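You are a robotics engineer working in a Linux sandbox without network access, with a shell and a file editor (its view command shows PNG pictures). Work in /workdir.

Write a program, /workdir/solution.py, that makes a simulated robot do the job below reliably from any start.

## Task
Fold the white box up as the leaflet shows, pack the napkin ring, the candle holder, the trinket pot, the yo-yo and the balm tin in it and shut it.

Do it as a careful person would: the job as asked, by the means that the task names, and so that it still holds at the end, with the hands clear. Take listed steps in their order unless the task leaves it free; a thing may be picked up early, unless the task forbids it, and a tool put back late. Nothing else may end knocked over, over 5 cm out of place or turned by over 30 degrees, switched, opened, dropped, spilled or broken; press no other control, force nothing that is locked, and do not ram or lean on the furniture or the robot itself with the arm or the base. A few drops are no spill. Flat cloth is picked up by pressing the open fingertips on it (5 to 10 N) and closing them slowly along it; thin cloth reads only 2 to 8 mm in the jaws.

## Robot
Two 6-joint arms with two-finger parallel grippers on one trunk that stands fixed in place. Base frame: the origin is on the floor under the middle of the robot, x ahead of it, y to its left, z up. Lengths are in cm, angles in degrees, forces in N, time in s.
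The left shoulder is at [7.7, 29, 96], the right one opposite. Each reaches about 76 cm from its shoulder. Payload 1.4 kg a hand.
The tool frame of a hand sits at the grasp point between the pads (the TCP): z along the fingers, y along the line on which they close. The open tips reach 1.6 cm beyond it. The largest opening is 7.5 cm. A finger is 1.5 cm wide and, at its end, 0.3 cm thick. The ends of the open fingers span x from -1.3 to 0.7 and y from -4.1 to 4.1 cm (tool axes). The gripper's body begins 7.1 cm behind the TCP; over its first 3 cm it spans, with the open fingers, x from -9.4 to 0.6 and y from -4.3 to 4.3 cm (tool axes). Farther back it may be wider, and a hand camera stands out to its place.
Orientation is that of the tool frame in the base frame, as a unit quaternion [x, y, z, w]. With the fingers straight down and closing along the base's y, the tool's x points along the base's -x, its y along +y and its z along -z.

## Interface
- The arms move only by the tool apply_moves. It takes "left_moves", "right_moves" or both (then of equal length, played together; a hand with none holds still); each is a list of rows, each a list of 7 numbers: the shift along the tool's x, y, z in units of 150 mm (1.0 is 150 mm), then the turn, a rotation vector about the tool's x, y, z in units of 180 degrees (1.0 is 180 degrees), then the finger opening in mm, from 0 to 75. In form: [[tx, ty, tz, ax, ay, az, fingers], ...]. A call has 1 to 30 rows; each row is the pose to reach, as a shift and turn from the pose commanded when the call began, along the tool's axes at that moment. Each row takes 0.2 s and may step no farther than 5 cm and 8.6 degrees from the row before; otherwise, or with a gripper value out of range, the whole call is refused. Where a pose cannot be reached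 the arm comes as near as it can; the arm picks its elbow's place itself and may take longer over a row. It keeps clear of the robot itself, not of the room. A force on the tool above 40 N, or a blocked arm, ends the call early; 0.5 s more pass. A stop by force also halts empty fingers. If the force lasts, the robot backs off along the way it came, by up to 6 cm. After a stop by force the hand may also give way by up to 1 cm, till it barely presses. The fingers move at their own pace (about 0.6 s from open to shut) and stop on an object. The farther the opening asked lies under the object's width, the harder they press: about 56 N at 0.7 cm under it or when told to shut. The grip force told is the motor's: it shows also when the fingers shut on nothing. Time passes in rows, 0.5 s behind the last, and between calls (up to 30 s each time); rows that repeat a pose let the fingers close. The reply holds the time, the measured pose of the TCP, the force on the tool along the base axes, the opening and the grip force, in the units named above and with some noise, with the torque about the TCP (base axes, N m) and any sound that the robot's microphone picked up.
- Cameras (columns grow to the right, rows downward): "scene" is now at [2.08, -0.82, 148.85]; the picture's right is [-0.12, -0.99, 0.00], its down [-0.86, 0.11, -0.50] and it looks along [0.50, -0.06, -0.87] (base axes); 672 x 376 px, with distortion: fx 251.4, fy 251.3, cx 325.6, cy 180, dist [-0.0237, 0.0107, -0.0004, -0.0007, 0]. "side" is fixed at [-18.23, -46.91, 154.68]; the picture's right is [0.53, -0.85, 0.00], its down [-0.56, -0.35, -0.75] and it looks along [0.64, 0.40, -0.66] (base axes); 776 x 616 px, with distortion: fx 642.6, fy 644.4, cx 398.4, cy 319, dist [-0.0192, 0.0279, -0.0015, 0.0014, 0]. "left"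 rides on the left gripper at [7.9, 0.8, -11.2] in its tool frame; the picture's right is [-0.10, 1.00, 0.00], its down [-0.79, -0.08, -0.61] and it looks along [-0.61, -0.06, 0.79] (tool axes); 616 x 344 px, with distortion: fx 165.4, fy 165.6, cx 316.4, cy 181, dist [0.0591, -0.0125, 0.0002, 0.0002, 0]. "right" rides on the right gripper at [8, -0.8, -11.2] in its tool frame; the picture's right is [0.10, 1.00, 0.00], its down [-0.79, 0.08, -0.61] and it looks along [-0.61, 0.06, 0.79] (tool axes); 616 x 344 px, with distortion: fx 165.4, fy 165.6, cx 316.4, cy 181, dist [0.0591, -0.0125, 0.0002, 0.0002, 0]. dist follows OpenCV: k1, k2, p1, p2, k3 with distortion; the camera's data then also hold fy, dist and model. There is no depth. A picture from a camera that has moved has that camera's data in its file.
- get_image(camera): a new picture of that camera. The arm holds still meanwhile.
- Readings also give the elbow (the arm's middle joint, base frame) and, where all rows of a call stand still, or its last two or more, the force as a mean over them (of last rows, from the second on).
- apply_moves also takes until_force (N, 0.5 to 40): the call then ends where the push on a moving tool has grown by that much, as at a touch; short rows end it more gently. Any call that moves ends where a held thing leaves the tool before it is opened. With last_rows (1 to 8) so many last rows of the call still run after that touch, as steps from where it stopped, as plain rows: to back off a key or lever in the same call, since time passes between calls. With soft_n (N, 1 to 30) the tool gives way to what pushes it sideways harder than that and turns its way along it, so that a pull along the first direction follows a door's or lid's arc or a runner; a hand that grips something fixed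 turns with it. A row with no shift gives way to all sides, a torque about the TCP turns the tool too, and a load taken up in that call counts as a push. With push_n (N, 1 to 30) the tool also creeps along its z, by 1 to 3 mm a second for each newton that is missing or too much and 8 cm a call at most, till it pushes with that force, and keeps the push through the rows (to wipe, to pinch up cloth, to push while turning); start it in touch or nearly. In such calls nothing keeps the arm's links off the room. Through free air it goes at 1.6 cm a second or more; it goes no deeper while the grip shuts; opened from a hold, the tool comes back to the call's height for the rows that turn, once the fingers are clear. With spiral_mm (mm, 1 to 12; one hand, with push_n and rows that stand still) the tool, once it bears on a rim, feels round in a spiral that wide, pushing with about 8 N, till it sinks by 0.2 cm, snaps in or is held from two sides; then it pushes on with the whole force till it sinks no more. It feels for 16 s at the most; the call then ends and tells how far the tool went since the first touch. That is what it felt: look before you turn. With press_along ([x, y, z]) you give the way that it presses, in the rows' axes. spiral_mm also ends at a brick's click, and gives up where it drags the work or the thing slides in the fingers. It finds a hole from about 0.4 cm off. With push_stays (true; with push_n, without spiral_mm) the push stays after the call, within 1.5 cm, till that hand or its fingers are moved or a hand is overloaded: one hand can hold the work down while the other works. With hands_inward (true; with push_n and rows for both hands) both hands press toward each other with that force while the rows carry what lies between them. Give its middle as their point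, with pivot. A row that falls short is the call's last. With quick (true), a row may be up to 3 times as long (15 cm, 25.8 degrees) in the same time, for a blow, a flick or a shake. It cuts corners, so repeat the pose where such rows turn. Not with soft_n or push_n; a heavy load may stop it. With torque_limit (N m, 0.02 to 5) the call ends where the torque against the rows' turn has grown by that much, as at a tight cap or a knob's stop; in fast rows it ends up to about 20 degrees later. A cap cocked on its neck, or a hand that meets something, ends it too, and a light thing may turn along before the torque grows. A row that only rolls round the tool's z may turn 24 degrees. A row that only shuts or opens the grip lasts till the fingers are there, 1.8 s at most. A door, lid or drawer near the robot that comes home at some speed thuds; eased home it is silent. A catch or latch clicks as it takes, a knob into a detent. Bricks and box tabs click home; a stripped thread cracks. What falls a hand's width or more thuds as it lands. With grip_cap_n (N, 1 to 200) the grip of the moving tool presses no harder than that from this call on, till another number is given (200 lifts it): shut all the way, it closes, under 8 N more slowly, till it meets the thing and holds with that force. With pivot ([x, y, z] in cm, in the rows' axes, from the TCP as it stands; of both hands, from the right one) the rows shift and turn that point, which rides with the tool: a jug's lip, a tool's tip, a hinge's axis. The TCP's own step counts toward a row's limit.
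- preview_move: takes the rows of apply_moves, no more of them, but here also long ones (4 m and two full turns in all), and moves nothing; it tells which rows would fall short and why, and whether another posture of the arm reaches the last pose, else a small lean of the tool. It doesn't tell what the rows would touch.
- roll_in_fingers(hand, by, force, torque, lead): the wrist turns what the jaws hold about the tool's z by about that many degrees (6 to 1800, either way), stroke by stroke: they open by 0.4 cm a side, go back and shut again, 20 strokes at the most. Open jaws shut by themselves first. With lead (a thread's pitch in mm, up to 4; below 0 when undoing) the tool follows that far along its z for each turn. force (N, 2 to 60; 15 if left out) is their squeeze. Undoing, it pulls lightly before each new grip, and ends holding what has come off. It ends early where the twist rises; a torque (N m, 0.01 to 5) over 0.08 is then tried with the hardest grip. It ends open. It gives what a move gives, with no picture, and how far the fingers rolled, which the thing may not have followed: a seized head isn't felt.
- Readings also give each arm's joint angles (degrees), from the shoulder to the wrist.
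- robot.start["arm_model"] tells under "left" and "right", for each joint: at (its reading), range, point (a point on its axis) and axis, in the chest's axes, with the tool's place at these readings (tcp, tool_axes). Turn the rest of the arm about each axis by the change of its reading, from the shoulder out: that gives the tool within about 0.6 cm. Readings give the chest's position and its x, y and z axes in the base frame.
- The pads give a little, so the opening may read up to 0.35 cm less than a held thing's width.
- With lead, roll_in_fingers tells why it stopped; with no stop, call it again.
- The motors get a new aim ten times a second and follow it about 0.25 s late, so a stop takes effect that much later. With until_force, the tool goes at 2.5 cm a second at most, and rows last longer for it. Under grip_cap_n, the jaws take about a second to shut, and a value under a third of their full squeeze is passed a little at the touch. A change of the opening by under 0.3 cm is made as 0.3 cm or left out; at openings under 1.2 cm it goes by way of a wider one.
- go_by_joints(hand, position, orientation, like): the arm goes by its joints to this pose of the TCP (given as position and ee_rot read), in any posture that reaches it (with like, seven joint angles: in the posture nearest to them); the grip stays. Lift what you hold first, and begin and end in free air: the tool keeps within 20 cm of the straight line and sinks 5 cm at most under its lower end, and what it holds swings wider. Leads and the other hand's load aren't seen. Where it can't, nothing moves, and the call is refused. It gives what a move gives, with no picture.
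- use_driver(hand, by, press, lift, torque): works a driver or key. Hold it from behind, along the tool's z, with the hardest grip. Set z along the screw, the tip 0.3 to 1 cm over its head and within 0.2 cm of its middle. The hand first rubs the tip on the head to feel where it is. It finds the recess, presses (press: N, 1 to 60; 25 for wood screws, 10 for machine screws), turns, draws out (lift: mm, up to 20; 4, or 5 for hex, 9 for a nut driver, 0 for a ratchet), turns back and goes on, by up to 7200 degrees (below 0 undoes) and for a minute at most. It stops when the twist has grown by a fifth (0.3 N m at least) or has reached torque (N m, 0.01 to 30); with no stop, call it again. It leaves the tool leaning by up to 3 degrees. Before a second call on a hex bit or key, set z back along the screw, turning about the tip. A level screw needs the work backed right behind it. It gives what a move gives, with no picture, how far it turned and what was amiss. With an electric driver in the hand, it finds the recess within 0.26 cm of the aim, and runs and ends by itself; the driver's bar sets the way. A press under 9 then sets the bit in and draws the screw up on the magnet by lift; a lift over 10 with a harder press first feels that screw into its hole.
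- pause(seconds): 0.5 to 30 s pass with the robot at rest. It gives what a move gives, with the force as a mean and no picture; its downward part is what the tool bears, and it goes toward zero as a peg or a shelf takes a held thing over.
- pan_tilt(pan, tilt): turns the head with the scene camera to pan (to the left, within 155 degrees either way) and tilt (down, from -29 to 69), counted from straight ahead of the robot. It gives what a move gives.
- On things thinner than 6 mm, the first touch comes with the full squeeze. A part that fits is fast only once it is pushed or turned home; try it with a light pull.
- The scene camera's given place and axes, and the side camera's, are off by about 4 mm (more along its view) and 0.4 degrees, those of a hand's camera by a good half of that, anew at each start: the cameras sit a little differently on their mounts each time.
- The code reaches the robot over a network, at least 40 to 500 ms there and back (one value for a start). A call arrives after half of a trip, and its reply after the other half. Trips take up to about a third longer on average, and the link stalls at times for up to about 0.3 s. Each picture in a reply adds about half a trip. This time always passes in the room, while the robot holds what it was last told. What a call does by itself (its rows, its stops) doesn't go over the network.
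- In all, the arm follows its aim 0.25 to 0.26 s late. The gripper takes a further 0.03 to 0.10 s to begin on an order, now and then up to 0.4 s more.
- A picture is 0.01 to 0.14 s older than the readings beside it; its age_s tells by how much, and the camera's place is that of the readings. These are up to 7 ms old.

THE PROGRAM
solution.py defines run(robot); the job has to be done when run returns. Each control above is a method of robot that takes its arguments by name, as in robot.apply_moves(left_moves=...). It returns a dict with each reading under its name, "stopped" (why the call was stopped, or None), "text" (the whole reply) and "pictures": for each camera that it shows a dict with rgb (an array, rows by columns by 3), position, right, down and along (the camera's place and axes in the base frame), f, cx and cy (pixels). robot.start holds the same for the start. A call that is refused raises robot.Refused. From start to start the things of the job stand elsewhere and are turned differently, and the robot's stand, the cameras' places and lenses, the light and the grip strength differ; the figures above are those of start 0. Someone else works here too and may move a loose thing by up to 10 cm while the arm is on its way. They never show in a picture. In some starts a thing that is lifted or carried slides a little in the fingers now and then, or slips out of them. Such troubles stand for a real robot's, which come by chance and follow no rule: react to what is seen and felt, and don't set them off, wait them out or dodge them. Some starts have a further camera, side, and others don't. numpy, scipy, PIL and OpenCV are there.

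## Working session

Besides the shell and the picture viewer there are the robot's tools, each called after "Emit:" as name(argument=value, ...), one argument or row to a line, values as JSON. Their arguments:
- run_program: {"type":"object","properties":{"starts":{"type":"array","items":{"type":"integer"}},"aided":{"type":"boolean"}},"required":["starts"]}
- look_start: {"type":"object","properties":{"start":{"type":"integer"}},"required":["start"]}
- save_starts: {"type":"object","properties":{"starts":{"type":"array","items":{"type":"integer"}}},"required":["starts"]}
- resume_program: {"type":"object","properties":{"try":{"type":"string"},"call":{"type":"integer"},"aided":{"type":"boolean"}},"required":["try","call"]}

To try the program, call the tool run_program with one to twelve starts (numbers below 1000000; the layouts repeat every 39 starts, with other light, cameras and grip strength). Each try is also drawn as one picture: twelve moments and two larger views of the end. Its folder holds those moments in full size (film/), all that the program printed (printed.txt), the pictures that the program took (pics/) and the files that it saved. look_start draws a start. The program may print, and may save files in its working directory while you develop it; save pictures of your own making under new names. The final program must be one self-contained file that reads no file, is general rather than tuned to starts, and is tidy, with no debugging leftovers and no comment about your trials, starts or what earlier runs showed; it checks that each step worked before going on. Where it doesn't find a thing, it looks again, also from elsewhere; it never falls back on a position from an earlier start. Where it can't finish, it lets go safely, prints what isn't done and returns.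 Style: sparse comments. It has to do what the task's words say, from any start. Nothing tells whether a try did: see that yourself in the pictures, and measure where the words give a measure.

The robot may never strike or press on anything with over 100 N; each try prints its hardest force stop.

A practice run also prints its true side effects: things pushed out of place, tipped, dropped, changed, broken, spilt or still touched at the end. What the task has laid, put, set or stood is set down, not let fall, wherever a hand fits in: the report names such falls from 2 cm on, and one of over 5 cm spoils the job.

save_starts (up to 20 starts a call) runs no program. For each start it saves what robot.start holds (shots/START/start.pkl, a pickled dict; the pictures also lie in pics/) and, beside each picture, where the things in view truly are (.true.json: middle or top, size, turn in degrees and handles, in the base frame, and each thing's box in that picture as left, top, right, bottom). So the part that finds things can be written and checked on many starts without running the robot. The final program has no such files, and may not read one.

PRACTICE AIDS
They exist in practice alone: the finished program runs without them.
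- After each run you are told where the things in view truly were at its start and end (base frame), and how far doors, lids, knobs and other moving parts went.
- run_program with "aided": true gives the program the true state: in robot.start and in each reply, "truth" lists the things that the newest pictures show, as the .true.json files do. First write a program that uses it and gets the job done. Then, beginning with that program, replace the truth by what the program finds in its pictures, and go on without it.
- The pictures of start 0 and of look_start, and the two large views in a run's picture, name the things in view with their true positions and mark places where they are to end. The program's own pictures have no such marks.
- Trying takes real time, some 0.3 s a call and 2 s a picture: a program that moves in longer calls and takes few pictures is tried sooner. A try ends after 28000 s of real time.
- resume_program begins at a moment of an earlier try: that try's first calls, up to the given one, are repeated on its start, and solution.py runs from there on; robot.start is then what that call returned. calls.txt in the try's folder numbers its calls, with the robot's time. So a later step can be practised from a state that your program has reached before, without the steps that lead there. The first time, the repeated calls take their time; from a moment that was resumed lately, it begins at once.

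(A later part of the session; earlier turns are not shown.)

```bash
cd /workdir; cat src/60_hands.py src/70_fold.py
```

```text
# ---------------------------------------------------------------- getting about

NOTHING = np.zeros(3)
SQUARE = 1.  # the yaw to begin with: folding turns the blank back a little
OUTLOOKS = {'left': [((38, 6, 16), lean(0)), ((38, 14, 12), roll(-45)), ((38, 14, 10), lean(-85, 30)),
                     ((41, 12, 10), lean(0, 25)), ((34, 10, 10), lean(-72, 44)), ((44, 2, 8), lean(-90))],
            'right': [((36, -12, 14), lean(20, 40)), ((38, -16, 11), lean(88, 40)), ((39, -19, 12), roll(45)),
                      ((41, -9, 10), lean(70, 22))]}


class Hands(Rig):
    """Moves that every step needs."""

    def above(self, arm, p, R, height):
        """A pose over p, drawn back along the fingers where reach or room run out."""
        def merit(top):
            q = arm.joints(top, R)
            slack = slack_in_joints(q)
            return min(1, slack / 10, self.room.gap(arm.parts(q)) / 2 if self.room and slack > 0 else 1)

        return max((p + (Z - R[:, 2] * [back, back, 0]) * (TABLE + height - p[2]) for back in (0, .4, .8, 1.3)), key=merit), R

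    def rise(self, arm, height=9.):
        if arm.force.any():
            arm.move(force=NOTHING, hold=1)
        if arm.aim[0][2] < TABLE + height - .1:
            arm.move(self.above(arm, *arm.aim, height), step=2.5)

    def hover(self, arm, p, R, grip=None, height=9.):
        self.rise(arm, min(height, 9))
        arm.swing(*self.above(arm, p, R, height), grip=grip, hold=2)

    def park(self, *arms):
        for arm in arms:
            p = np.array([27, 46 * SIDE[arm.hand], 98.])
            if np.linalg.norm(arm.aim[0] - p) > 3:
                self.rise(arm, 11)
                arm.swing(p, lean(20 * SIDE[arm.hand], 10), step=4)

    def clearance(self, arm, p, R, width, things=(), box=None):
        """The least gap that a hand in this pose leaves, or less than zero if the arm can't take it."""
        q = arm.joints(p, R)
        if slack_in_joints(q) < 3:
            return -9.
        parts = arm.parts(q, width)
        P = np.concatenate(parts[:6])
        gaps = [self.room.gap(parts) - 1, (box or self.box).distance(P, standing=True).min() - .5]
        for name in things:
            offset = P - self.things[name]
            gaps.append(np.maximum(np.hypot(*offset.T[:2]) - THINGS[name][0], offset[:, 2] - THINGS[name][1]).min())
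        return min(gaps)

    def withdraw(self):
        """Let go and draw both hands back, whatever they were at."""
        for arm in self.arms:
            arm.trim, arm.contact = np.zeros(6), TIP
            with contextlib.suppress(Blocked):
                arm.move(force=NOTHING, grip=75, hold=6, cap=200)
        for arm in (self.right, self.left, self.right):
            with contextlib.suppress(Blocked):
                if arm.aim[0][2] < TABLE + 11:
                    arm.to(arm.aim[0] - arm.aim[1][:, 2] * 2 + Z, step=1)
                self.park(arm)
        self.park(*self.arms)

    def learn_arm(self, arm, count):
        """Look at the flat blank from several sides, to learn how far the arm is from where it reads."""
        DEV.step('learn ' + arm.hand)  #D
        good = 0
        for (x, y, z), R in OUTLOOKS[arm.hand]:
            p = np.array([x, np.clip(self.box.c[1] + y, -12, 36 if arm is self.left else 10), TABLE + z])
            if good < count and self.clearance(arm, p, R, 7.5) > 0:
                arm.swing(p, R, grip=75, hold=2)
                view, box = self.view(arm.hand), copy.copy(self.box)
                self.check_box('scene')
                self.box.c, self.box.yaw = box.c, box.yaw
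                good += self.sight(view)
        self.park(arm)
        if good < min(count, 3):
            raise Failed(f'the {arm.hand} camera does not find the box')

    def check_box(self, *cameras, loose=None):
        self.loose = loose or self.loose
        if self.look(*cameras, loose=loose) > 2:
            raise Moved('the box has moved')

    def route(self, x, y):
        """How to slide the box to x, y: where to turn it square and about which corner of the front wall,
        where and how the left hand takes it, and its poses on the way."""
        box, best = self.box, (-99,)
        turn = SQUARE - box.yaw if abs(SQUARE - box.yaw) > 2.5 else 0
        for aside, sx in itertools.product(sorted(range(-14, 15, 2), key=lambda a: abs(a + turn / 4)) if turn else [0], (1, -1)):
            pivot, end = np.array([sx * 6.5, -12.2, 0]), box.put(x + aside, y, box.yaw + turn)
            arc = [box.put(*(end.at(*pivot) - rot(Z, yaw) @ pivot)[:2], yaw) for yaw in box.yaw + np.linspace(0, turn, 4)]
            way = [box.put(*(box.c + (arc[0].c - box.c) * t)[:2], box.yaw) for t in (.33, .67)] + arc
            way += [box.put(x + aside * t, y, end.yaw) for t in (.5, 0)]
            room = min(self.room.to_leaflet(b.corners()) for b in way) - .5
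            if turn:
                room = min(room, self.room.inland[self.room.cell(end.at(*pivot))] - 2,
                           *(self.clearance(self.right, end.at(*pivot), lean(70, 35), 0, box=b) for b in arc[::3]))
            for at, azimuth in itertools.product(((0, 17), (4, 17), (-4, 17), (0, 11), (5, 11)), (0, -45, 45, -90, 90)):
                gap = min(room, *(self.room.inland[self.room.cell(b.at(*at))] - 1 for b in way))
                for b, z in ((box, 8), (box, CARD), *((b, CARD) for b in way[::-1])):
                    if gap > best[0]:
                        gap = min(gap, self.clearance(self.left, b.at(*at, z), lean(azimuth), 0, box=b))
                if gap > best[0]:
                    best = gap, arc[0].c, pivot if turn else None, at, lean(azimuth), way
                if gap > .5:
                    return best[1:]
        if best[0] < -.4:
            raise Failed('there is no way to slide the box')
        return best[1:]

    def drag(self, x, y):
        """Slide the box to x, y by a fingertip on the lid, and turn it square about one on the front wall."""
        left, box = self.left, self.box
        DEV.step(f'drag {x:.1f} {y:.1f}')  #D
        turning_place, pivot, at, R, _ = self.route(x, y)
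        self.park(self.right)
        self.hover(left, box.at(*at), R, grip=0, height=8)
        self.check_box('left')
        self.land(left, box.at(*at, CARD), R, force=14)
        if pivot is not None:
            if np.linalg.norm(turning_place - box.c) > 1:
                self.slide(turning_place - box.c)
            self.steady(self.right, *pivot[:2], 70 - box.yaw, 35, force=11)
            for _ in range(3):
                if abs(SQUARE - box.yaw) > 1:
                    self.slide(NOTHING, SQUARE - box.yaw, box.at(*pivot))
            self.park(self.right)
        for _ in range(2):
            if np.linalg.norm([x, y, TABLE] - box.c) > .6:
                self.slide([x, y, TABLE] - box.c)
        left.move(left.pose(), force=NOTHING, hold=1)
        self.rise(left)

    def slide(self, shift, turn=0., pivot=NOTHING):
        """The arm is soft, so it is told the friction that it has to overcome."""
        arm, box, (aim, R), tip = self.left, self.box, self.left.aim, self.left.pose()[0]
        way = [np.r_[(pivot + rot(Z, turn * t) @ (tip - pivot) + shift * t)[:2], aim[2]] for t in np.linspace(0, 1, 7)]
        rows = []
        for a, b in zip(way, way[1:]):
            rows += arm.plan((b, R), step=1, force=unit(b - a) * 6.5 - Z * 14)
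        self.play({arm: rows + arm.plan(hold=3)})
        miss = (way[-1] - arm.pose()[0]) * [1, 1, 0]
        if np.linalg.norm(miss) > .3:
            arm.to(way[-1] + miss * min(1, 1.5 / np.linalg.norm(miss)), step=.5, hold=2)
        DEV.say('slid', arms=[arm])  #D
        arm.move((np.r_[arm.pose()[0][:2], aim[2]], R), force=-Z * 14, hold=1)
        box.c, box.yaw = pivot + rot(Z, turn) @ (box.c - pivot) + shift, box.yaw + turn
        self.look('scene', 'left')

    def tow(self, x, y):
        """Take the box by its locked front wall and slide it to x, y."""
        arm, box, R = self.right, self.box, roll(0, 25)
        DEV.step(f'tow {x:.1f} {y:.1f}', 'front', 'rim', 'inner', 'front ear L', 'front ear R')  #D
        self.park(self.left)
        self.hover(arm, *box.pose(-2.3, -7.55, 3.6, R), grip=35, height=10)
        self.check_box('right')
        arm.move(box.pose(-2.3, -7.55, 6.5, R), step=2, hold=2, cap=200)
        arm.true_up()
        arm.move(box.pose(-2.3, -7.55, 3.6, R), step=1, hold=1)
        arm.move(grip=7, hold=6)
        DEV.say('pinched', 'front', 'rim', 'inner', arms=[arm])  #D
        for _ in range(3):
            self.look('scene')
            if np.linalg.norm([x, y, TABLE] - box.c) < .5 and abs(box.yaw) < 1.2:
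                break
            turn, (p, axes) = rot(Z, -box.yaw), arm.aim
            arm.move((turn @ (p - box.c) + [x, y, TABLE], turn @ axes), step=1, turn=2, hold=2)
            box.c, box.yaw = np.array([x, y, TABLE]), 0.
            DEV.say('towed', 'front', 'rim', 'inner', arms=[arm])  #D
        arm.move(grip=35, hold=4)
        self.rise(arm)

    def land(self, arm, p, R, force):
        arm.move((p + Z * .9, R), step=2, hold=1, cap=200)
        arm.to(p, step=.4)
        arm.press(force)

    def steady(self, arm, x, y, azimuth, tilt, force=25, z=CARD):
        """Hold the box down with shut fingertips."""
        pose = x, y, z + .7 * cos_sin(tilt)[1], lean(azimuth, tilt)
        if arm.force.any() and np.linalg.norm(arm.aim[0] - self.box.at(*pose[:3])) < 1.5:
            return
        DEV.step(f'steady {arm.hand} {x} {y}')  #D
        self.hover(arm, *self.box.pose(*pose), grip=0)
        self.check_box(arm.hand)
        self.land(arm, *self.box.pose(*pose), force=force)
        DEV.say('holds', arms=[arm])  #D


# ---------------------------------------------------------------- folding

# name: a point on the crease, the panel's length, how far out a finger pushes it, its stiffness
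HINGES = {'side L': ((-7.65, 0), 5.12, 4.1, .5), 'side R': ((7.65, 0), 5.12, 4.1, .5), 'inner': ((0, -13.69), 5.06, 4.1, .5),
          'wing L': ((-7.2, 20.5), 4.3, 3.2, .42), 'wing R': ((7.2, 20.5), 4.3, 3.2, .42), 'flap': ((0, 27.8), 4.25, 3.2, .42)}
EAR_AZIMUTHS = {'back ear L': (-71, -82), 'back ear R': (-75, -88), 'front ear L': (90, 90), 'front ear R': (72, 86)}


def crease_moment(stiffness, angle):
    return stiffness * (.43 * angle + 5.7)


def ears_of(name):
    return [child for child in PANELS if PANELS[child][0] == name]


class Folder(Hands):
    """The folds. Card keeps a little over half of the angle it was bent to, so each is bent far over."""

    def outward(self, name):
        return self.box.B @ np.cross(Z, PANELS[name][2])

    def pry(self, name):
        """Pinch a flat panel between its edge and a fingertip planted behind its crease, and roll it up."""
        arm, box, (at, length, *_) = self.left, self.box, HINGES[name]
        DEV.step('pry ' + name, name, *ears_of(name))  #D

        def pose(angle, width, up=0.):
            out = self.outward(name)
            A = rot(np.cross(out, Z), angle)
            return box.at(*at, CARD + up) - out * .15 + A @ out * width / 2, A @ box.B @ lean(-90 if at[0] else 0)

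        def plant(width):
            arm.contact = TIP - Y * np.sign(at[0] or at[1]) * width / 2

        wide = length + 1.05
        self.hover(arm, *pose(-3.5, wide), grip=10 * wide, height=7.5)
        for _ in range(6):
            self.check_box('left', loose={name: (-4, 70)})
            if box.a[name] > 16:
                return
            arm.move(pose(-3.5, wide, 1), grip=10 * wide, step=2, hold=2, cap=12)
            arm.true_up()
            arm.move(pose(-3.5, wide), step=.4)
            plant(wide)
            arm.press(26)
            arm.move(pose(-3.5, length + .15), grip=0, hold=8)
            DEV.say('shut', name, arms=[arm])  #D
            width = arm.width
            plant(width)
            for angle in (15, 30, 44):
                arm.move(pose(angle, width), turn=2.5, hold=1)
                DEV.say(angle, name, arms=[arm])  #D
                if arm.width < length - 1.2:
                    break
            arm.move(grip=75, force=NOTHING, hold=3)
            arm.trim, arm.contact = np.zeros(6), TIP
            arm.move(pose(angle * .7, 7.5, 2.5), pose(-3.5, 7.5, 7.2), hold=1)
        raise Failed(f'the {name} does not come up')

    def sweep(self, name, peak):
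        """Push a raised panel over to peak with shut fingertips, while the other hand holds the box."""
        arm, box, (at, length, _, stiffness) = self.left, self.box, HINGES[name]
        DEV.step('sweep ' + name, name, *ears_of(name))  #D

        def tip(angle):
            c, s = cos_sin(angle)
            if angle <= 90:
                return crease + out * (length * c + .45) + Z * (length * (s - 1) + r)
            v = r - .3 * min(1, (angle - 90) / 20)
            return crease + out * (v * c + .45 * s) + Z * (v * s - .45 * c)

        def hand(angle):
            if name == 'flap':
                return box.B @ roll(-18, 20)
            return rot(np.cross(Z, out), np.interp(angle, [25, 40, 70], [3, 10, 18])) @ box.B @ lean(-90, 31)

        def reached():
            p = arm.pose()[0] - crease - .02 * arm.force
            x, z = p @ out, p[2]
            by_edge = np.arccos(np.clip((x - .45) / length, -1, 1))
            return np.degrees(max(by_edge, (np.arctan2(z, x) + 1) % (2 * np.pi) - 1 + np.arcsin(.45 / max(1, np.hypot(x, z)))))

        def push(angle):
            c, s = cos_sin(angle)
            lever = np.interp(angle, [75, 95], [length * (s + .15 * c), r])
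            size = extra + max(np.interp(angle - start, [0, 25], [4, 8]), 2.5 + crease_moment(stiffness, angle) / lever)
            return size * (-out if angle < 90 else Z * c - out * s)

        def aim():
            return (self.outward(name), box.at(at[0], at[1] + 2 * ('wing' in name), CARD / 2), box.a[name],
                    max(HINGES[name][2], length * (1 - cos_sin(box.a[name])[1]) + .4))

        out, crease, start, r = aim()
        self.hover(arm, tip(start) + out * 1.4, hand(start), grip=0)
        self.check_box('left', loose={name: (4, 110), **{ear: (-60, 10) for ear in ears_of(name) if box.a[ear]}})
        out, crease, start, r = aim()
        arm.move((tip(start) + out * 1.4 + Z * .8, hand(start)), step=2, hold=2, cap=200)
        arm.true_up()
        arm.to(tip(start) + out * 1.4, step=.6, hold=1)
        up, extra, angle, now = np.clip(arm.aim[0][2] - arm.pose()[0][2], -.5, .5) * .7, 0, start, start
        arm.to(tip(start) + Z * up, step=.5, force=-out * 2)
        for _ in range(30):
            angle = min(max(angle + 13, now + 5), max(angle + 4, now + 25), peak)
            arm.move((tip(angle) + Z * up, hand(angle)), step=.35, turn=3, force=push(angle), hold=1)
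            now = reached()
            DEV.say(f'{angle:.0f} est {now:.0f} f {np.linalg.norm(arm.force):.1f}', name, arms=[arm])  #D
            if now > peak - 3 or np.linalg.norm(arm.force) > 28:
                break
            if angle < 105:
                up = np.clip(up - .5 * (arm.pose()[0] - tip(angle))[2], -.8, .8)
            if angle - now > 12 or angle == peak:
                extra += 1.5 if angle < 140 else 4
            if now - angle > 8:
                extra = max(-3, extra - 1.5)
        rest = min(95, peak * .55)
        arm.move(*((tip(a), hand(a)) for a in np.arange(angle - 8, rest, -8)), (tip(rest) + out * .6 + Z * 4, hand(rest)), force=NOTHING)
        box.a.update({name: .57 * (now - 10), **{ear: -40 for ear in ears_of(name)}})
        self.hover(arm, crease + out * 3 + box.B @ Y * 8 * (name != 'flap'), hand(25), grip=75, height=11)
        self.look('left', loose={name: (0, 110), **{ear: (-60, 10) for ear in ears_of(name)}})

    def fold_ear(self, arm, name, gap):
        """One finger swings an ear in past the side wall, then the jaws squeeze the two together."""
        box, sx, sy = self.box, 1 if name.endswith('R') else -1, 1 if name.startswith('back') else -1
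        DEV.step('ear ' + name, name, PANELS[name][0])  #D

        def hand(angle):
            return box.B @ lean(np.interp(angle, [60, 150], EAR_AZIMUTHS[name]), 44)

        def pose(angle, aside=0., up=0.):
            c, s = cos_sin(angle)
            x, y = 7.65 - 4.4 * s + c * np.interp(angle, [90, 120], [1, .2]) + aside, 7.57 + 4.4 * c + .7 * s
            width, R = np.clip(9.6 - x, 0, 7.5), hand(angle)
            z = np.interp(angle, [30, 115, 140], [1.35, 3.3, 3.5]) + up
            return box.at(sx * x, sy * y, z) + R[:, 1] * np.sign(R[0, 1]) * sx * width / 2, R, width * 10

        def pinch(width, outer=8.1, z=3.3):
            return box.at(sx * (outer - width / 2), sy * 3.77, z), hand(160), width * 10

        self.hover(arm, box.at(sx * 9, sy * 11, 1), hand(0), grip=0)
        self.check_box(arm.hand, loose={name: (-60, 110)})
        angle = box.a[name] - 22
        arm.move(pose(angle, 1.3, 5.5), pose(angle, 1.3), pose(angle), step=2, hold=1, cap=200)
        for end in (40, 100, 140):
            if end > angle:
                c, s = cos_sin(end)
                arm.move(*map(pose, np.linspace(angle, end, int((end - angle) / 8) + 2)[1:]),
                         force=-box.B @ [sx * c, sy * s, 0] * (1 + end / 70), hold=1)
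                angle = end
                DEV.say(end, name, PANELS[name][0], arms=[arm])  #D
        arm.move(*map(pinch, (4, 3.3, 2.7, 2.1, gap)), force=NOTHING, hold=3)
        DEV.say('pinch', name, PANELS[name][0], arms=[arm])  #D
        arm.move(*(pinch(*v) for v in ((2.5, 7.8), (3.5, 7.6), (4.5, 7.5), (5.5, 7.5, 3.8), (6, 7.5, 4.5), (6, 7.5, 5.5), (6, 7.5, 7.5))))
        box.a[name] = 88
        self.hover(arm, box.at(sx * 4, sy * 8, 1), hand(0), grip=75, height=11)
        self.look(arm.hand, loose={name: (-60, 110)})

    def roll_front(self):
        """Scoop up the front wall and roll its inner half down over the ears; the jaws end up pinching both."""
        arm, box, x = self.right, self.box, -2.3
        DEV.step('front', 'front', 'rim', 'inner', 'front ear L', 'front ear R')  #D

        def pose(front, over, r, swing, width):
            R = box.B @ roll(swing, 40)
            p = box.on('inner', x, -13.69 - r, -.2, front=front, rim=over / 2, inner=over / 2)
            return p - R[:, 1] * (width / 2 + .25 * np.clip((110 - over) / 40, 0, 1)), R, width * 10

        stages = np.array([(0, 20, 4.2, 30, 0), (20, 35, 3.8, 30, 0), (50, 45, 3.4, 32, 2), (80, 50, 3.2, 35, 5),
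                           (90, 85, 3.4, 35, 6.2), (90, 110, 3.6, 25, 5.2), (90, 135, 3.6, 12, 3.7)])
        self.hover(arm, *box.pose(x, -20.5, 0, roll(30, 40)), grip=0)
        self.check_box('right')
        arm.move(box.pose(x, -20.5, 1.6, roll(30, 40)), step=2, hold=2, cap=200)
        arm.true_up()
        arm.move(box.pose(x, -20.5, .9, roll(30, 40)), box.pose(x, -18.2, .9, roll(30, 40)), step=.7)
        for a, b in zip(stages, stages[1:]):
            arm.move(*(pose(*v) for v in np.linspace(a, b, 6)[1:]), hold=2, cap=12)
            DEV.say(b, 'front', 'rim', 'inner', arms=[arm])  #D
        arm.move((*box.pose(x, -6.6, 2.8, roll(5, 40)), 37), (*box.pose(x, -7.1, 2.7, roll(2, 40)), 0),
                 box.pose(x, -7.6, 2.6, roll(0, 40)), step=.2, hold=6)
        DEV.say('shut', 'front', 'rim', 'inner', arms=[arm])  #D
        box.a.update(front=90, rim=69, inner=111)

    def seat_tabs(self):
        """Press on the front wall's top while the jaws ease and squeeze it, till the tabs click home."""
        left, right, box, x, R = self.left, self.right, self.box, -2.3, rot(Y, 4) @ lean(-90, 4)
        DEV.step('seat', 'front', 'rim', 'inner', 'front ear L', 'front ear R')  #D
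        self.heard = ''
        right.to(box.at(x, -7.4, 2.5), grip=14, hold=5, cap=200)
        left.move(force=NOTHING, hold=1)
        left.move(*((box.at(*p), left.aim[1]) for p in ((1.2, 5.3, 5), (4, 7.5, 8.5), (7, 5, 9.5))),
                  box.pose(7, 4, 9.5, R), box.pose(5.6, -7.35, 7.2, R), hold=2)
        left.true_up()
        left.to(box.at(5.6, -7.35, 5.6), step=.3)
        left.press(26, hold=4)
        DEV.say('press', 'front', 'rim', 'inner')  #D
        for k in range(6):
            if self.heard.count('click') >= 2:
                break
            left.press(3, hold=2)
            right.to(box.at(x, -7.6, 2.2), grip=8.5, hold=6)
            DEV.say('close', 'front', 'rim', 'inner')  #D
            left.press(30, hold=4)
            DEV.say('press', 'front', 'rim', 'inner')  #D
            right.move(grip=12.5, hold=6)
            DEV.say('ease', 'front', 'rim', 'inner')  #D
        left.move(force=NOTHING, hold=1)
        left.move(box.pose(5.6, -7.35, 7.5, R), box.pose(7, 4, 11, R))
        if 'click' not in self.heard:
            raise Failed('the tabs did not click')
        self.locked = True
        box.a.update({name: 90 for name in ('front', 'rim', 'inner', 'side L', 'side R', 'front ear L', 'front ear R')})
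        right.move(grip=35, hold=4)
        DEV.say('open', 'front', 'rim', 'inner')  #D
        self.rise(right, 10)
```

```bash
cd /workdir; cat src/74_pack.py src/77_close.py
```

```text
# ---------------------------------------------------------------- packing

# the four corners of the box and its middle, with the tilt at which the tapered fingers clear the walls there
BERTHS = [(1, 1, 33), (-1, 1, 33), (1, -1, 21), (-1, -1, 21), (0, 0, 27)]
TILTS = {name: tilt for name, (_, _, tilt) in zip(THINGS, BERTHS)}


def bearing(arm, p):
    return np.degrees(np.arctan2(p[1] - 30 * SIDE[arm.hand], p[0] - 6))


class Packer(Folder):
    def locate(self, names):
        """Find things from the head, and from the right hand where that fails."""
        self.park(*self.arms)
        feet = self.room.feet[self.box.distance(self.room.feet) > 1.5]
        for outlook in (None, ((34, -12, 20), lean(20, 0)), ((40, 2, 20), lean(30, 20)), ((50, -14, 18), lean(15, 30))):
            if names and outlook:
                self.right.swing(np.add(outlook[0], Z * TABLE), outlook[1], grip=75, hold=2)
            if names:
                view = self.view('right' if outlook else 'scene')
                names = [name for name in names if not self.see(view, name, feet)]
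        if names:
            raise Failed('I cannot find the ' + ' and the '.join(names))

    def see(self, view, name, feet):
        foot, score = spot(view, name, feet)
        if score > .42:
            self.things[name] = foot = pinpoint(view, name, foot)
        DEV.thing(name, foot, score, view.told[0])  #D
        return score > .42

    def look_inside(self, name):
        """Note where in the box a thing lies, if it does."""
        self.hover(self.right, *self.box.pose(0, 0, 0, lean(90, 29)), grip=75, height=11)
        self.look('right')
        feet = self.box.c + cuboid(np.arange(-5.4, 5.5, .3), np.arange(-5.4, 5.5, .3), [CARD]) @ self.box.B.T
        for other in (name, *self.packed):
            foot, score = spot(self.views[-1], other, feet)
            if score > .3:
                self.packed[other] = self.box.local(foot)
            DEV.thing(other, foot, score, 'inside')  #D
        return name in self.packed

    def grip_pose(self, name, foot, azimuth, tilt):
        return foot + Z * (THINGS[name][1] - 1), lean(azimuth, tilt)

    def best_grip(self, name, foot, arms, tilts, turns=range(-135, 136, 15)):
        """The easiest way for the open fingers to stand around a thing at foot: arm, azimuth and tilt."""
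        others, width = [n for n in self.things if n != name], min(7.5, 2 * THINGS[name][0] + 1.5)
        ways = [(abs(tilt - 25) / 12 + abs(turn) / 60 + 2 * (arm is self.left), arm, bearing(arm, foot) + turn, tilt)
                for arm in arms for tilt in tilts for turn in turns]
        best = .15, None
        for _, arm, azimuth, tilt in sorted(ways, key=lambda way: way[0]):
            p, R = self.grip_pose(name, foot, azimuth, tilt)
            gap = self.clearance(arm, p, R, width, others)
            if gap > best[0] and self.clearance(arm, *self.above(arm, p, R, 9), 7.5) > .3:
                best = gap, (arm, azimuth, tilt)
                if gap > .7:
                    break
        return best[1]

    def holds(self, arm, name):
        return abs(arm.width - 2 * THINGS[name][0] + .1) < .5

    def pick(self, name, arm, azimuth, tilt):
        DEV.step(f'pick {name} {arm.hand} {azimuth:.0f} {tilt}')  #D
        was, width = self.things.pop(name), min(75, 20 * THINGS[name][0] + 15)
        self.hover(arm, *self.grip_pose(name, was, azimuth, tilt), grip=75)
        near = was + cuboid(np.arange(-13, 13, .4), np.arange(-13, 13, .4), [0.])
        if not self.see(self.view(arm.hand), name, near[self.box.distance(near) > 1.5]):
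            raise Moved(f'the {name} is not where it was')
        if np.linalg.norm(self.things[name] - was) > 1.8:
            raise Moved(f'the {name} has moved')
        p, R = self.grip_pose(name, self.things.pop(name), azimuth, tilt)
        arm.move((p + Z * 2.3, R), grip=width, step=2, hold=2, cap=15)
        arm.true_up()
        arm.to(p, step=.8, hold=1)
        arm.move(grip=0, hold=7)
        DEV.say('gripped', arms=[arm])  #D
        if not self.holds(arm, name):
            raise Moved(f'the {name} is not in the fingers')
        self.carried = arm, p, R

    def carry(self, arm, name, foot, azimuth, tilt):
        """Bring the held thing to foot, low but for where walls are in the way; set it down and open the jaws a little."""
        p, R = self.grip_pose(name, foot, azimuth, tilt)
        low = TABLE + THINGS[name][1] - 1
        start, held = self.above(arm, *arm.aim, low - TABLE + 3.2)
        shares = np.linspace(0, 1, 41)
        line = start + (p - start) * [1, 1, 0] * shares[:, None]
        walled = np.flatnonzero(self.box.distance(line, standing=True) < 6.5)
        k = max(0, walled[0] - 1) if len(walled) else 20
        half, over = held @ turned(turn_of(held.T @ R) * shares[k]), self.above(arm, p, R, low - TABLE + (6.6 if len(walled) else 3.2))
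        for way in ([(start, held), (line[k], half)], [(np.r_[line[k, :2], over[0][2]], half), over], [(p + Z * 1.1, R)]):
            arm.move(*way, step=2, turn=5, hold=2)
            DEV.say('carry', arms=[arm])  #D
            if not self.holds(arm, name):
                self.carried = None
                raise Moved(f'the {name} has slipped out')
            arm.true_up()
        self.carried = None
        arm.to(p, step=.4, hold=2)
        DEV.thing(name, foot, 0, 'down')  #D
        arm.move(grip=20 * THINGS[name][0] + 5, hold=4)

    def shift(self, name, fits):
        """Move a thing to the nearest bare place that fits and where the right hand can take it again."""
        way = self.best_grip(name, self.things[name], self.arms, (22, 10, 0, 32, 40, 47, -15, -30))
        if way is None:
            raise Failed(f'I cannot reach the {name}')
        arm, _, tilt = way
        feet = self.room.feet[(self.room.inland[self.room.cell(self.room.feet)] > 4) & (self.room.feet[:, 0] > 28)][::3]
        apart = np.min([np.linalg.norm(feet - p, axis=1) for n, p in self.things.items() if n != name] + [np.full(len(feet), 9)], 0)
        cost = np.linalg.norm(feet - self.things[name], axis=1) + 5 * (9 - apart)
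        good = (apart > 6) & fits(feet) & (np.linalg.norm(feet[:, :2] - [6, -30], axis=1) < 54)
        for foot in feet[good][np.argsort(cost[good])][:120:3]:
            down = self.best_grip(name, foot, [arm], [tilt], range(-90, 91, 30))
            if down and self.best_grip(name, foot, [self.right], [TILTS[name]], range(-90, 91, 30)):
                break
        else:
            raise Failed(f'there is no room for the {name}')
        self.park(*(other for other in self.arms if other is not arm))
        self.pick(name, *way)
        DEV.step(f'shift {name} to {foot[:2]}')  #D
        self.carry(arm, name, foot, down[1], tilt)
        self.things[name] = foot
        arm.move(grip=min(75, 20 * THINGS[name][0] + 15), hold=1)
        self.rise(arm)

    def berth(self, radius):
        """The first free place in the box, or else the top of what lies there: where to set a thing down, side and tilt."""
        options = []
        for sx, sy, tilt in BERTHS:
            at = np.array([(4.8 - radius) * sx, {-1: radius - 6.3, 0: .6, 1: 7 - radius}[sy], CARD])
            overlap = max((THINGS[n][0] + radius - np.linalg.norm(p - at) for n, p in self.packed.items()), default=0)
            options.append((at, sx, tilt, 0) if overlap < .6 else (at + Z * 2.2, 0, tilt, 9 - overlap))
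        return min(options, key=lambda option: option[3])[:3]

    def pack(self, name):
        """The fingers don't fit into a corner, so a thing is set down short of it and pushed there."""
        arm, box, radius = self.right, self.box, THINGS[name][0]
        at, sx, tilt = self.berth(radius)
        if not self.best_grip(name, self.things[name], [arm], [tilt]):
            self.shift(name, lambda feet: box.distance(feet) > 8)
        way = self.best_grip(name, self.things[name], [arm], [tilt, TILTS[name]])
        if way is None:
            raise Failed(f'I cannot reach the {name}')
        self.pick(name, *way)
        DEV.step('pack ' + name)  #D
        self.carry(arm, name, box.at(*at), box.yaw + 90, way[2])
        if sx:
            R = box.B @ rot(Y, -19 * sx) @ lean(90, way[2])
            p = box.at(sx * (6.4 - 2 * radius), at[1], 1.2) - R[:, 1] * sx * (radius + .25)
            arm.move((p, R), step=.3, turn=3, hold=2)
            arm.move((p - box.B @ X * .25 * sx + Z * .3, R), self.above(arm, p - box.B @ X * sx * 2, R, 7), step=1)
        if not self.look_inside(name):
            raise Moved(f'the {name} is not in the box')


# ---------------------------------------------------------------- shutting

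class Closer(Packer):
    def behind_lid(self, back, lid, r=4.8):
        return self.box.on('lid', 0, 13.02 + r, -.2, back=back, lid=lid)

    def lift_lid(self):
        """Lift back wall and lid by the flap, so that a finger fits under them."""
        arm, box = self.left, self.box
        DEV.step('lift', 'flap', 'lid', 'back')  #D

        def pinch(share, out=2.4):
            back, lid, flap = 42 * share, 28 * share, box.a['flap'] - 8 * share
            return box.on('flap', 0, 27.8 + out, back=back, lid=lid, flap=flap), box.B @ roll(back + lid + flap - 90, 25)

        self.hover(arm, *pinch(0, 8), grip=25)
        self.check_box('left', loose={'flap': (20, 100)})
        arm.move(pinch(0, 8), pinch(0, 5.5), hold=2, cap=10)
        arm.true_up()
        arm.move(pinch(0), step=.8)
        arm.move(grip=0, hold=6)
        DEV.say('pinched', 'flap', arms=[arm])  #D
        if not .1 < arm.width < 1:
            raise Failed('the flap is not in the fingers')
        arm.move(*map(pinch, np.linspace(.1, 1, 10)), step=1.2, turn=4, hold=2)
        DEV.say('lifted', 'back', 'lid', 'flap', arms=[arm])  #D
        arm.move(*map(pinch, np.linspace(.9, .5, 5)), step=1.5, turn=5)
        arm.move(grip=30, hold=3)
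        arm.move(pinch(.47, 7))
        box.a.update(back=16, lid=2)

    def raise_lid(self):
        """Stand the back wall up once, so that it stays half way, and remain behind the lid."""
        arm, box = self.left, self.box
        DEV.step('raise', 'flap', 'lid', 'back', 'wing L', 'wing R')  #D
        arm.trim = np.zeros(6)
        arm.move(box.pose(0, 35, 12, roll(-30)), box.pose(0, 33, 3, roll(-55)), grip=0, cap=200)
        arm.move(box.pose(0, 25, 2, roll(-57)), box.pose(0, 23, 6, roll(-64)), box.pose(0, 21, 9, roll(-68)), step=1.2)
        arm.move(box.pose(0, 15, 12, roll(-68)), box.pose(0, 11, 10.5, roll(-65)), step=1.2, hold=1, force=box.B @ [0, -3, 0])
        arm.move((self.behind_lid(66, 29, 4.5), box.B @ roll(-62)), (self.behind_lid(80, 32, 4.5), box.B @ roll(-60)),
                 step=.6, hold=2, force=box.B @ [0, -5, -1])
        DEV.say('up', 'back', 'lid')  #D
        arm.move((self.behind_lid(50, 18, 4.5), box.B @ roll(-65)), step=1, hold=1, force=NOTHING)
        box.a.update(back=57, lid=3)

    def straddle(self, slope):
        """One fingertip on the back wall and one on the lid, which rises by slope."""
        top, low = self.behind_lid(90, 90 - slope), self.box.at(0, 8.1, 4.2)
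        _, y, z = (top - low) @ self.box.B
        return (top + low) / 2, self.box.B @ roll(np.degrees(np.arctan2(-z, -y))), 10 * math.hypot(y, z)

    def bring_lid_over(self):
        """The right fingers keep the box from sliding while the left ones tip the lid over it."""
        left, right, box = self.left, self.right, self.box
        DEV.step('over', 'flap', 'lid', 'back', 'front', 'wing L', 'wing R')  #D

        def pose(back, lid, swing, width):
            R = box.B @ roll(-swing)
            return self.behind_lid(back, lid) + R[:, 1] * width / 2, R, width * 10

        self.rise(right)
        right.move(box.pose(0, -13, 10, roll(40)), box.pose(0, -10.5, 4.2, roll(55)), step=2, hold=2)
        right.true_up()
        right.to(box.at(0, -8.3, 4.2), step=.6, hold=1)
        left.move(*(pose(50, 14, 65, width) for width in (1.5, 3, 4.5, 6)), step=.5, hold=1)
        for stage, down in (((85, 25, 60, 6.6), 1), ((90, 42, 56, 6.6), 2), ((90, 55, 47, 6), 3)):
            self.play({left: left.plan(pose(*stage), step=.6, turn=3, hold=2, force=box.B @ [0, -3, -down]),
                       right: right.plan(hold=2, force=box.B @ [0, 3, 0])})
            DEV.say(stage, 'back', 'lid')  #D
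        left.move(self.straddle(31), step=.5, turn=3, hold=2, force=box.B @ [0, -4, -3])
        box.a.update(back=90, lid=61)
        self.play({left: left.plan(hold=2, force=box.B @ [0, -1, -3]),
                   right: right.plan(box.pose(0, -13, 6, roll(55)), box.pose(0, -14, 14, roll(55)), hold=2, force=NOTHING)})
        self.look('scene', 'right', loose={'lid': (20, 86), 'flap': (30, 90)})

    def tuck(self):
        """The right jaws bend the flap under and take the lid down, the left ones push back and finish."""
        left, right, box = self.left, self.right, self.box
        DEV.step('tuck', 'flap', 'lid', 'back', 'front', 'wing L', 'wing R')  #D
        slope, rest, R = 90 - box.a['lid'], box.a['flap'], box.B @ roll(55)

        def at_flap(slope, flap, off=.15):
            return box.on('flap', 0, 30.3, -off, back=90, lid=90 - slope, flap=flap) + R[:, 1] * 1.5, R

        def push(slope, flap, left_slope):
            size = min(.5 * (flap - rest), crease_moment(.5, flap)) / 2.5
            c, s = cos_sin(slope)
            self.play({left: left.plan(self.straddle(left_slope), step=.3, turn=2, hold=3, force=box.B @ [0, -size * c, -3]),
                       right: right.plan(at_flap(slope, flap), step=.3, hold=3, force=box.B @ [0, c, -.7 * s] * size)})
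            DEV.say(f'e{slope:.0f} f{flap:.0f}', 'back', 'lid', 'flap')  #D

        if not 20 < slope < 42:
            raise Failed('the lid does not come over')
        right.move(at_flap(slope, rest, 1.2), grip=30, hold=2)
        right.true_up()
        right.contact = TIP - Y * 1.5
        for flap in (rest, 75, 95, 112):
            push(slope, max(flap, rest), 31)
        for slope, flap in ((22, 110), (17, 107), (14, 104), (12, 102)):
            push(slope, flap, slope + 3)
        self.play({left: left.plan(hold=4, force=box.B @ [0, -2, -6]),
                   right: right.plan((at_flap(12, 90, 1.5)[0] + Z * .3, R), step=.3, hold=2, force=NOTHING)})
        DEV.say('let go', 'back', 'lid', 'flap')  #D
        right.move(box.pose(0, -11, 11, roll(45)), grip=0)
        left.move(self.straddle(3), step=.3, turn=2, hold=3, force=box.B @ [0, -2, -7])
        DEV.say('down', 'back', 'lid', 'flap')  #D
        box.a.update(lid=88, flap=90)

    def press_shut(self):
        left, right, box = self.left, self.right, self.box
        DEV.step('press', 'flap', 'lid', 'back', 'front', 'rim', 'inner', 'wing L', 'wing R')  #D
        right.contact = TIP
        right.move(box.pose(0, -5.3, 10, roll(30)), hold=2)
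        right.true_up()
        right.to(box.at(0, -5.3, 5.3), step=.5, hold=3)
        DEV.say('pressed', 'back', 'lid', 'flap')  #D
        left.move(force=NOTHING, hold=1)
        left.move((left.aim[0] + box.B @ [0, 2, 3], left.aim[1]), box.pose(0, 18, 14, roll(-20)))
        right.to(box.at(0, -5.3, 9), step=.5)
        box.a.update(back=89, lid=91, flap=89)
```

```bash
cd /workdir; cat src/80_main.py src/99_dev.py; cat build.sh sec.sh ov.sh rep.py
```

```text
# ---------------------------------------------------------------- the job

NEAR, FAR = -1, 1
SHUTTING_Y = -1.5
# panel: the side of the box that the hands need room on, where the left hand waits, where the right one holds
SWEEPS = {'side L': (NEAR, (-11, 8, 0, lean(-85, 30)), (4, -2, 78, 40)), 'side R': (FAR, (11, 10, 0, lean(-90, 30)), (-3, -2, 80, 38)),
          'wing L': (NEAR, (-11, 28, 0, lean(-85, 30)), (3, 17, 72, 29)), 'wing R': (FAR, (11, 30, 0, lean(-90, 30)), (-4, 16.5, 84, 31)),
          'flap': (NEAR, (0, 36, 0, lean(-45, 25)), (-4, 16.5, 84, 31))}


class Job(Closer):
    def __init__(self, robot):
        super().__init__(robot)
        self.room, self.folding_y, self.loose, self.locked = None, 18., {}, False
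        self.things, self.packed, self.carried = {}, {}, None

    def survey(self):
        DEV.step('survey')  #D
        self.park(*self.arms)
        for pan, tilt in ((10, 60), (25, 55), (-5, 55)):
            self.call('pan_tilt', pan=pan, tilt=tilt)
            view = self.view('scene')
            if self.find_box(view, places(42, 15, 21, 33, 1.5), np.arange(-180, 180, 6)):
                break
        else:
            raise Failed('I cannot find the box')
        self.note_place(view)
        self.room = Room(view, self.box)
        self.learn_arm(self.left, 2)
        self.learn_arm(self.right, 2)
        self.room = Room(self.view('scene'), self.box)
        self.folding_y = np.clip(self.room.right + 43, 18, 21)

    def span(self, y, side):
        """The range of x in which the box leaves the hands room between the robot and the leaflet."""
        leaflet = self.room.far[abs(self.room.ys - y) < 9].min()
        high = min(41, leaflet - (16.5 if side == FAR else 14))
        return min(37.4 if side == FAR else 38.2, high - 1.6), high

    def station(self, y, side, work_y=0):
        low, high = self.span(y + work_y, side)
        for _ in range(3):
            if low < self.box.c[0] < high and abs(self.box.c[1] - y) < 1.5 and abs(self.box.yaw) < 4:
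                return
            (self.tow if self.locked else self.drag)(max(low + .8, high - 2), y)
        raise Failed('the box does not slide into place')

    def clear_things(self):
        y = self.folding_y
        way = self.route(self.span(y, NEAR)[0] + .8, y)[-1]

        def fits(feet):
            return (feet[:, 1] < y - 24.5 - 3 * (feet[:, 0] < 27)) & (np.min([box.distance(feet) for box in way], 0) > 4.2)

        self.locate(list(THINGS))
        for name in sorted(THINGS, key=lambda name: self.things[name][1]):
            foot = self.things[name]
            if not fits(foot[None] - Y * .7)[0] or not self.best_grip(name, foot, [self.right], [TILTS[name]]):
                self.shift(name, fits)

    def lay_out(self):
        self.clear_things()
        self.station(self.folding_y, NEAR)
        self.park(*self.arms)
        self.look('scene')
        self.note_place(self.view('scene'))
        self.learn_arm(self.right, 4)
        self.learn_arm(self.left, 6)

    def station_for(self, name):
        side = FAR if name.endswith('R') else NEAR
        if name == 'flap' or 'wing' in name:
            self.station(SHUTTING_Y, side, 22)
        else:
            self.station(self.folding_y, side)

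    def crease(self, name):
        if self.box.a[name] < 16:
            self.station_for(name)
            self.park(self.right)
            self.pry(name)

    def fold(self, name, peak, least):
        self.crease(name)
        for more in (0, 5, 9):
            if self.box.a[name] < least:
                self.station_for(name)
                self.hover(self.left, *self.box.pose(*SWEEPS[name][1]))
                self.steady(self.right, *SWEEPS[name][2])
                self.sweep(name, peak + more)
        if self.box.a[name] < least - 5:
            raise Failed(f'the {name} springs back')

    def turn_in(self, name):
        for gap in (1.6, 1.3, 1.2):
            if self.box.a[name] < 77:
                self.station_for(name)
                if 'back' in name:
                    self.hover(self.left, *self.box.pose(0, 12, 0, lean(-75, 44)))
                    self.steady(self.right, 0, -5.5, 85, 35)
                else:
                    self.hover(self.right, *self.box.pose(0, -16, 0, lean(90, 44)))
                    self.steady(self.left, 0, 3.7, -88, 31)
                self.fold_ear(self.left if 'back' in name else self.right, name, gap)
        if self.box.a[name] < 70:
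            raise Failed(f'the {name} springs back')

    def lock_front(self):
        self.station(self.folding_y, NEAR)
        self.hover(self.right, *self.box.pose(0, -16, 0, lean(90, 44)))
        self.steady(self.left, 0, 3.7, -88, 31)
        self.roll_front()
        self.seat_tabs()

    def put_in(self, name):
        self.station(self.folding_y - 10, NEAR)
        self.park(self.left)
        if name not in self.things:
            if self.look_inside(name):
                return
            self.locate([name])
        self.pack(name)

    def shut(self):
        box = self.box
        self.station(SHUTTING_Y, NEAR, 22)
        self.hover(self.left, *box.pose(0, 36, 0, roll(-37, 25)))
        middle = min(self.packed, key=lambda name: np.linalg.norm(self.packed[name]))
        self.steady(self.right, *self.packed[middle][:2], 88, 42, force=18, z=CARD + THINGS[middle][1])
        self.lift_lid()
        self.raise_lid()
        self.bring_lid_over()
        self.tuck()
        self.press_shut()
        self.park(*self.arms)
        self.look('scene', loose={'lid': (30, 100)})

    def let_go(self):
        if self.carried:
            (arm, p, R), self.carried = self.carried, None
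            self.rise(arm, 8)
            arm.swing(*self.above(arm, p, R, 8))
            arm.to(p, step=1, hold=2)
        self.withdraw()

    def attempt(self, step, *arguments):
        """Do a step; where it goes wrong, let go, look at the box anew and begin it again."""
        self.loose = {}
        for count in range(5):
            try:
                if count:
                    self.let_go()
                if count and self.room:
                    self.look('scene', loose={name: (low, 110) for name, (low, _) in self.loose.items()})
                return step(*arguments)
            except Failed as why:
                log('  FAILED', repr(why))  #D
                DEV.failed()  #D
                reason = why
        raise reason

    def run(self):
        steps = [('find the box', self.survey), ('lay the blank out', self.lay_out)]
        steps += [(f'crease the {name}', self.crease, name) for name in ('inner', 'side R', 'side L')]
        steps += [(f'fold up the {name}', self.fold, name, 162, 85) for name in ('side L', 'side R')]
        steps += [(f'turn in the {name}', self.turn_in, name) for name in EAR_AZIMUTHS]
        steps += [('lock the front wall', self.lock_front)]
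        steps += [(f'pack the {name}', self.put_in, name) for name in THINGS]
        steps += [(f'crease the {name}', self.crease, name) for name in ('flap', 'wing R', 'wing L')]
        steps += [(f'fold in the {name}', self.fold, name, 174, 88) for name in ('wing L', 'wing R')]
        steps += [('fold in the flap', self.fold, 'flap', 100, 42), ('shut the lid', self.shut)]
        for k, (_, step, *arguments) in enumerate(steps):
            try:
                self.attempt(step, *arguments)
            except Failed as why:
                print(f'Stopped because {why}. Not done: ' + '; '.join(text for text, *_ in steps[k:]))
                with contextlib.suppress(Failed):
                    self.let_go()
                return
        print('The box is folded, packed and shut.')


def run(robot):
    Job(robot).run()
import pickle, builtins, time, traceback
np.set_printoptions(precision=2,suppress=True,linewidth=200)
LOG=open('log.txt','w'); DRYRUN='DRY' in globals()
def log(*a): builtins.print(*a,file=LOG,flush=True)
TRUE={'front':'front wall','rim':'wall top','inner':'inner wall','back':'back wall','lid':'lid','flap':'lid flap','side L':'left side','side R':'right side','front ear L':'left front ear','front ear R':'right front ear','back ear L':'left back ear','back ear R':'right back ear','wing L':'left lid wing','wing R':'right lid wing'}
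class Dev:
    def __init__(s): s.T={}; s.shots=[]; s.tag=''; s.touch=(); s.n=0; s.rig=None; s.fresh=set()
    def note(s,r):
        for t in r.get('truth') or []: s.T[t['name'].replace('white box ','')]=t; s.fresh.add(t['name'].replace('white box ',''))
    def keep(s,pic,view,parts): s.shots.append(dict(n=s.n,tag=s.tag,p=view.p,R=view.R,slack=view.slack,told=view.told,box=(s.rig.box.c.copy(),s.rig.box.yaw,dict(s.rig.box.a)),arms=[(a.hand,a.read(),a.error.copy(),a.width) for a in s.rig.arms],T=dict(s.T)))
    def step(s,tag,*touch): s.tag=tag; s.touch=touch; log('==',tag,f"#{s.n} t={s.rig.last['time_s']:.0f} real={time.time()-s.t0:.0f}")
    def failed(s):
        s.fails=getattr(s,'fails',0)+1
        if s.fails>globals().get('MAXFAIL',6): raise RuntimeError('too many failures')
    def now(s,n): return s.T.get(TRUE[n],{}).get('now',float('nan'))
    def looked(s,cams,share,count,moved,names):
        b=s.rig.box; t=s.T.get('white box')
        log('  ',f'#{s.n} look',*[c[0] for c in cams],f'{share:.2f}/{count} moved {moved:.2f}',b.c[:2],f'{b.yaw:.1f}',*(['err',b.c[:2]-t['centre'][:2],f"{b.yaw-t['yaw']:.1f}"] if t else []),*[f'| {n} {b.a[n]:.0f} ({s.now(n)})' for n in names])
    def thing(s,name,foot,score,tag):
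        b=s.rig.box; t=s.T.get(name); w=s.T.get('white box')
        log('  ',f'#{s.n}',tag,name,foot,f'{score:.2f}',*(['err',foot[:2]-t['centre'][:2],'in box',(np.array(t['centre'])-w['centre'])@rot(Z,w['yaw']),'tilt',t['tilt']] if t and w else []))
    def say(s,tag,*names,arms=None):
        r=s.rig; log('    ',tag,*[f'{n} {s.now(n)}' for n in names],*[f"| {a.hand[0]} {r.box.local(a.pose()[0])} e{(a.pose()[0]-a.aim[0])@r.box.B} F{r.last[a.hand+'_wrist_force']} w{a.width} {r.last[a.hand+'_finger_force']}" for a in (arms or r.arms)],r.last.get('heard') or '')
DEV=Dev(); DEV.t0=time.time()
_init=Rig.__init__
def _init2(s,robot): DEV.rig=s; _init(s,robot)
Rig.__init__=_init2
class Tape:
    def __init__(s,robot):
        s.r=robot; s.Refused=robot.Refused; s.tape=[]; s.old=[]
        if RESUME: s.old=pickle.load(open(f'/workdir/runs/{RESUME[0]}/tape.pkl','rb'))[:RESUME[1]+1]
        s.start=s.old[0][2] if s.old else robot.start; s.tape.append(('start',{},s.start)); DEV.note(s.start)
    def __getattr__(s,name):
        def call(**kw):
            n=len(s.tape)
            if n<len(s.old):
                assert s.old[n][0]==name,(n,name,s.old[n][0]); r=s.old[n][2]
                for k,v in kw.items():
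                    if k.endswith('moves') and (np.shape(v)!=np.shape(s.old[n][1].get(k)) or abs(np.array(v)-s.old[n][1][k]).max()>.004): log('REPLAY DIFFERS',n)
            else: r=getattr(s.r,name)(**kw)
            s.tape.append((name,kw,r)); DEV.n=n; DEV.note(r); return r
        return call
_run=run
def run(robot):
    t=Tape(robot)
    try: _run(t)
    except Exception: log(traceback.format_exc()); print('CRASH')
    log('END real',round(time.time()-DEV.t0),'cpu',round(time.process_time()))
    if not DRYRUN: pickle.dump(t.tape,open('tape.pkl','wb')); pickle.dump(DEV.shots,open('shots.pkl','wb'))
#!/bin/bash
# build.sh [extra.py|-] [try tapeidx]   dev build;  build.sh final
cd /workdir
if [ "$1" = final ]; then cat src/[0-8]*.py | grep -v '#D$' > solution.py; exit; fi
cat src/[0-8]*.py > solution.py
if [ -n "$1" ] && [ "$1" != - ]; then cat $1 >> solution.py; fi
if [ -n "$2" ]; then echo "RESUME=('$2',$3)" >> solution.py; else echo "RESUME=None" >> solution.py; fi
cat src/99_dev.py >> solution.py
#!/bin/bash
# sec.sh run from [to]  print a section of a log
awk -v a="$2" -v b="${3:-ZZZZ}" '$0~a{p=1} p&&$0~b&&!($0~a){exit} p' runs/$1/log.txt | grep -v '^  File\|^    [a-zA-Z~^]\|     scan' | cut -c1-${W:-200}
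#!/bin/bash
# overview of runs
for r in "$@"; do echo "#### $r"; grep -E '^==|FAILED|!!|END|Error' runs/$r/log.txt | grep -v 'steady\|raise Runtime' | sed 's/ real=[0-9]*//; s/== //; s/ t=[0-9]*//; s/stopped in row//; s/; the commanded.*//; s/the held thing left the tool/left/; s/ hand)/)/' | cut -c1-90 | awk '{printf "%s; ", $0} END{print ""}'; done
# replay a tape offline with the present code: rep.py run [lastcall]
import sys,os,subprocess
run=sys.argv[1]; n=int(sys.argv[2]) if len(sys.argv)>2 else 10**6
src=''.join(open('/workdir/src/'+f).read() for f in sorted(os.listdir('/workdir/src')) if f[0]<'9' and f.endswith('.py'))+f"RESUME=('{run}',{n})\nDRY=1\n"+open('/workdir/src/99_dev.py').read()
os.makedirs('/tmp/rep',exist_ok=True); os.chdir('/tmp/rep')
class Dummy:
    class Refused(Exception): pass
    def __getattr__(s,n): raise SystemExit
G={}; exec(compile(src,'sol','exec'),G)
try: G['run'](Dummy())
except SystemExit: pass
```

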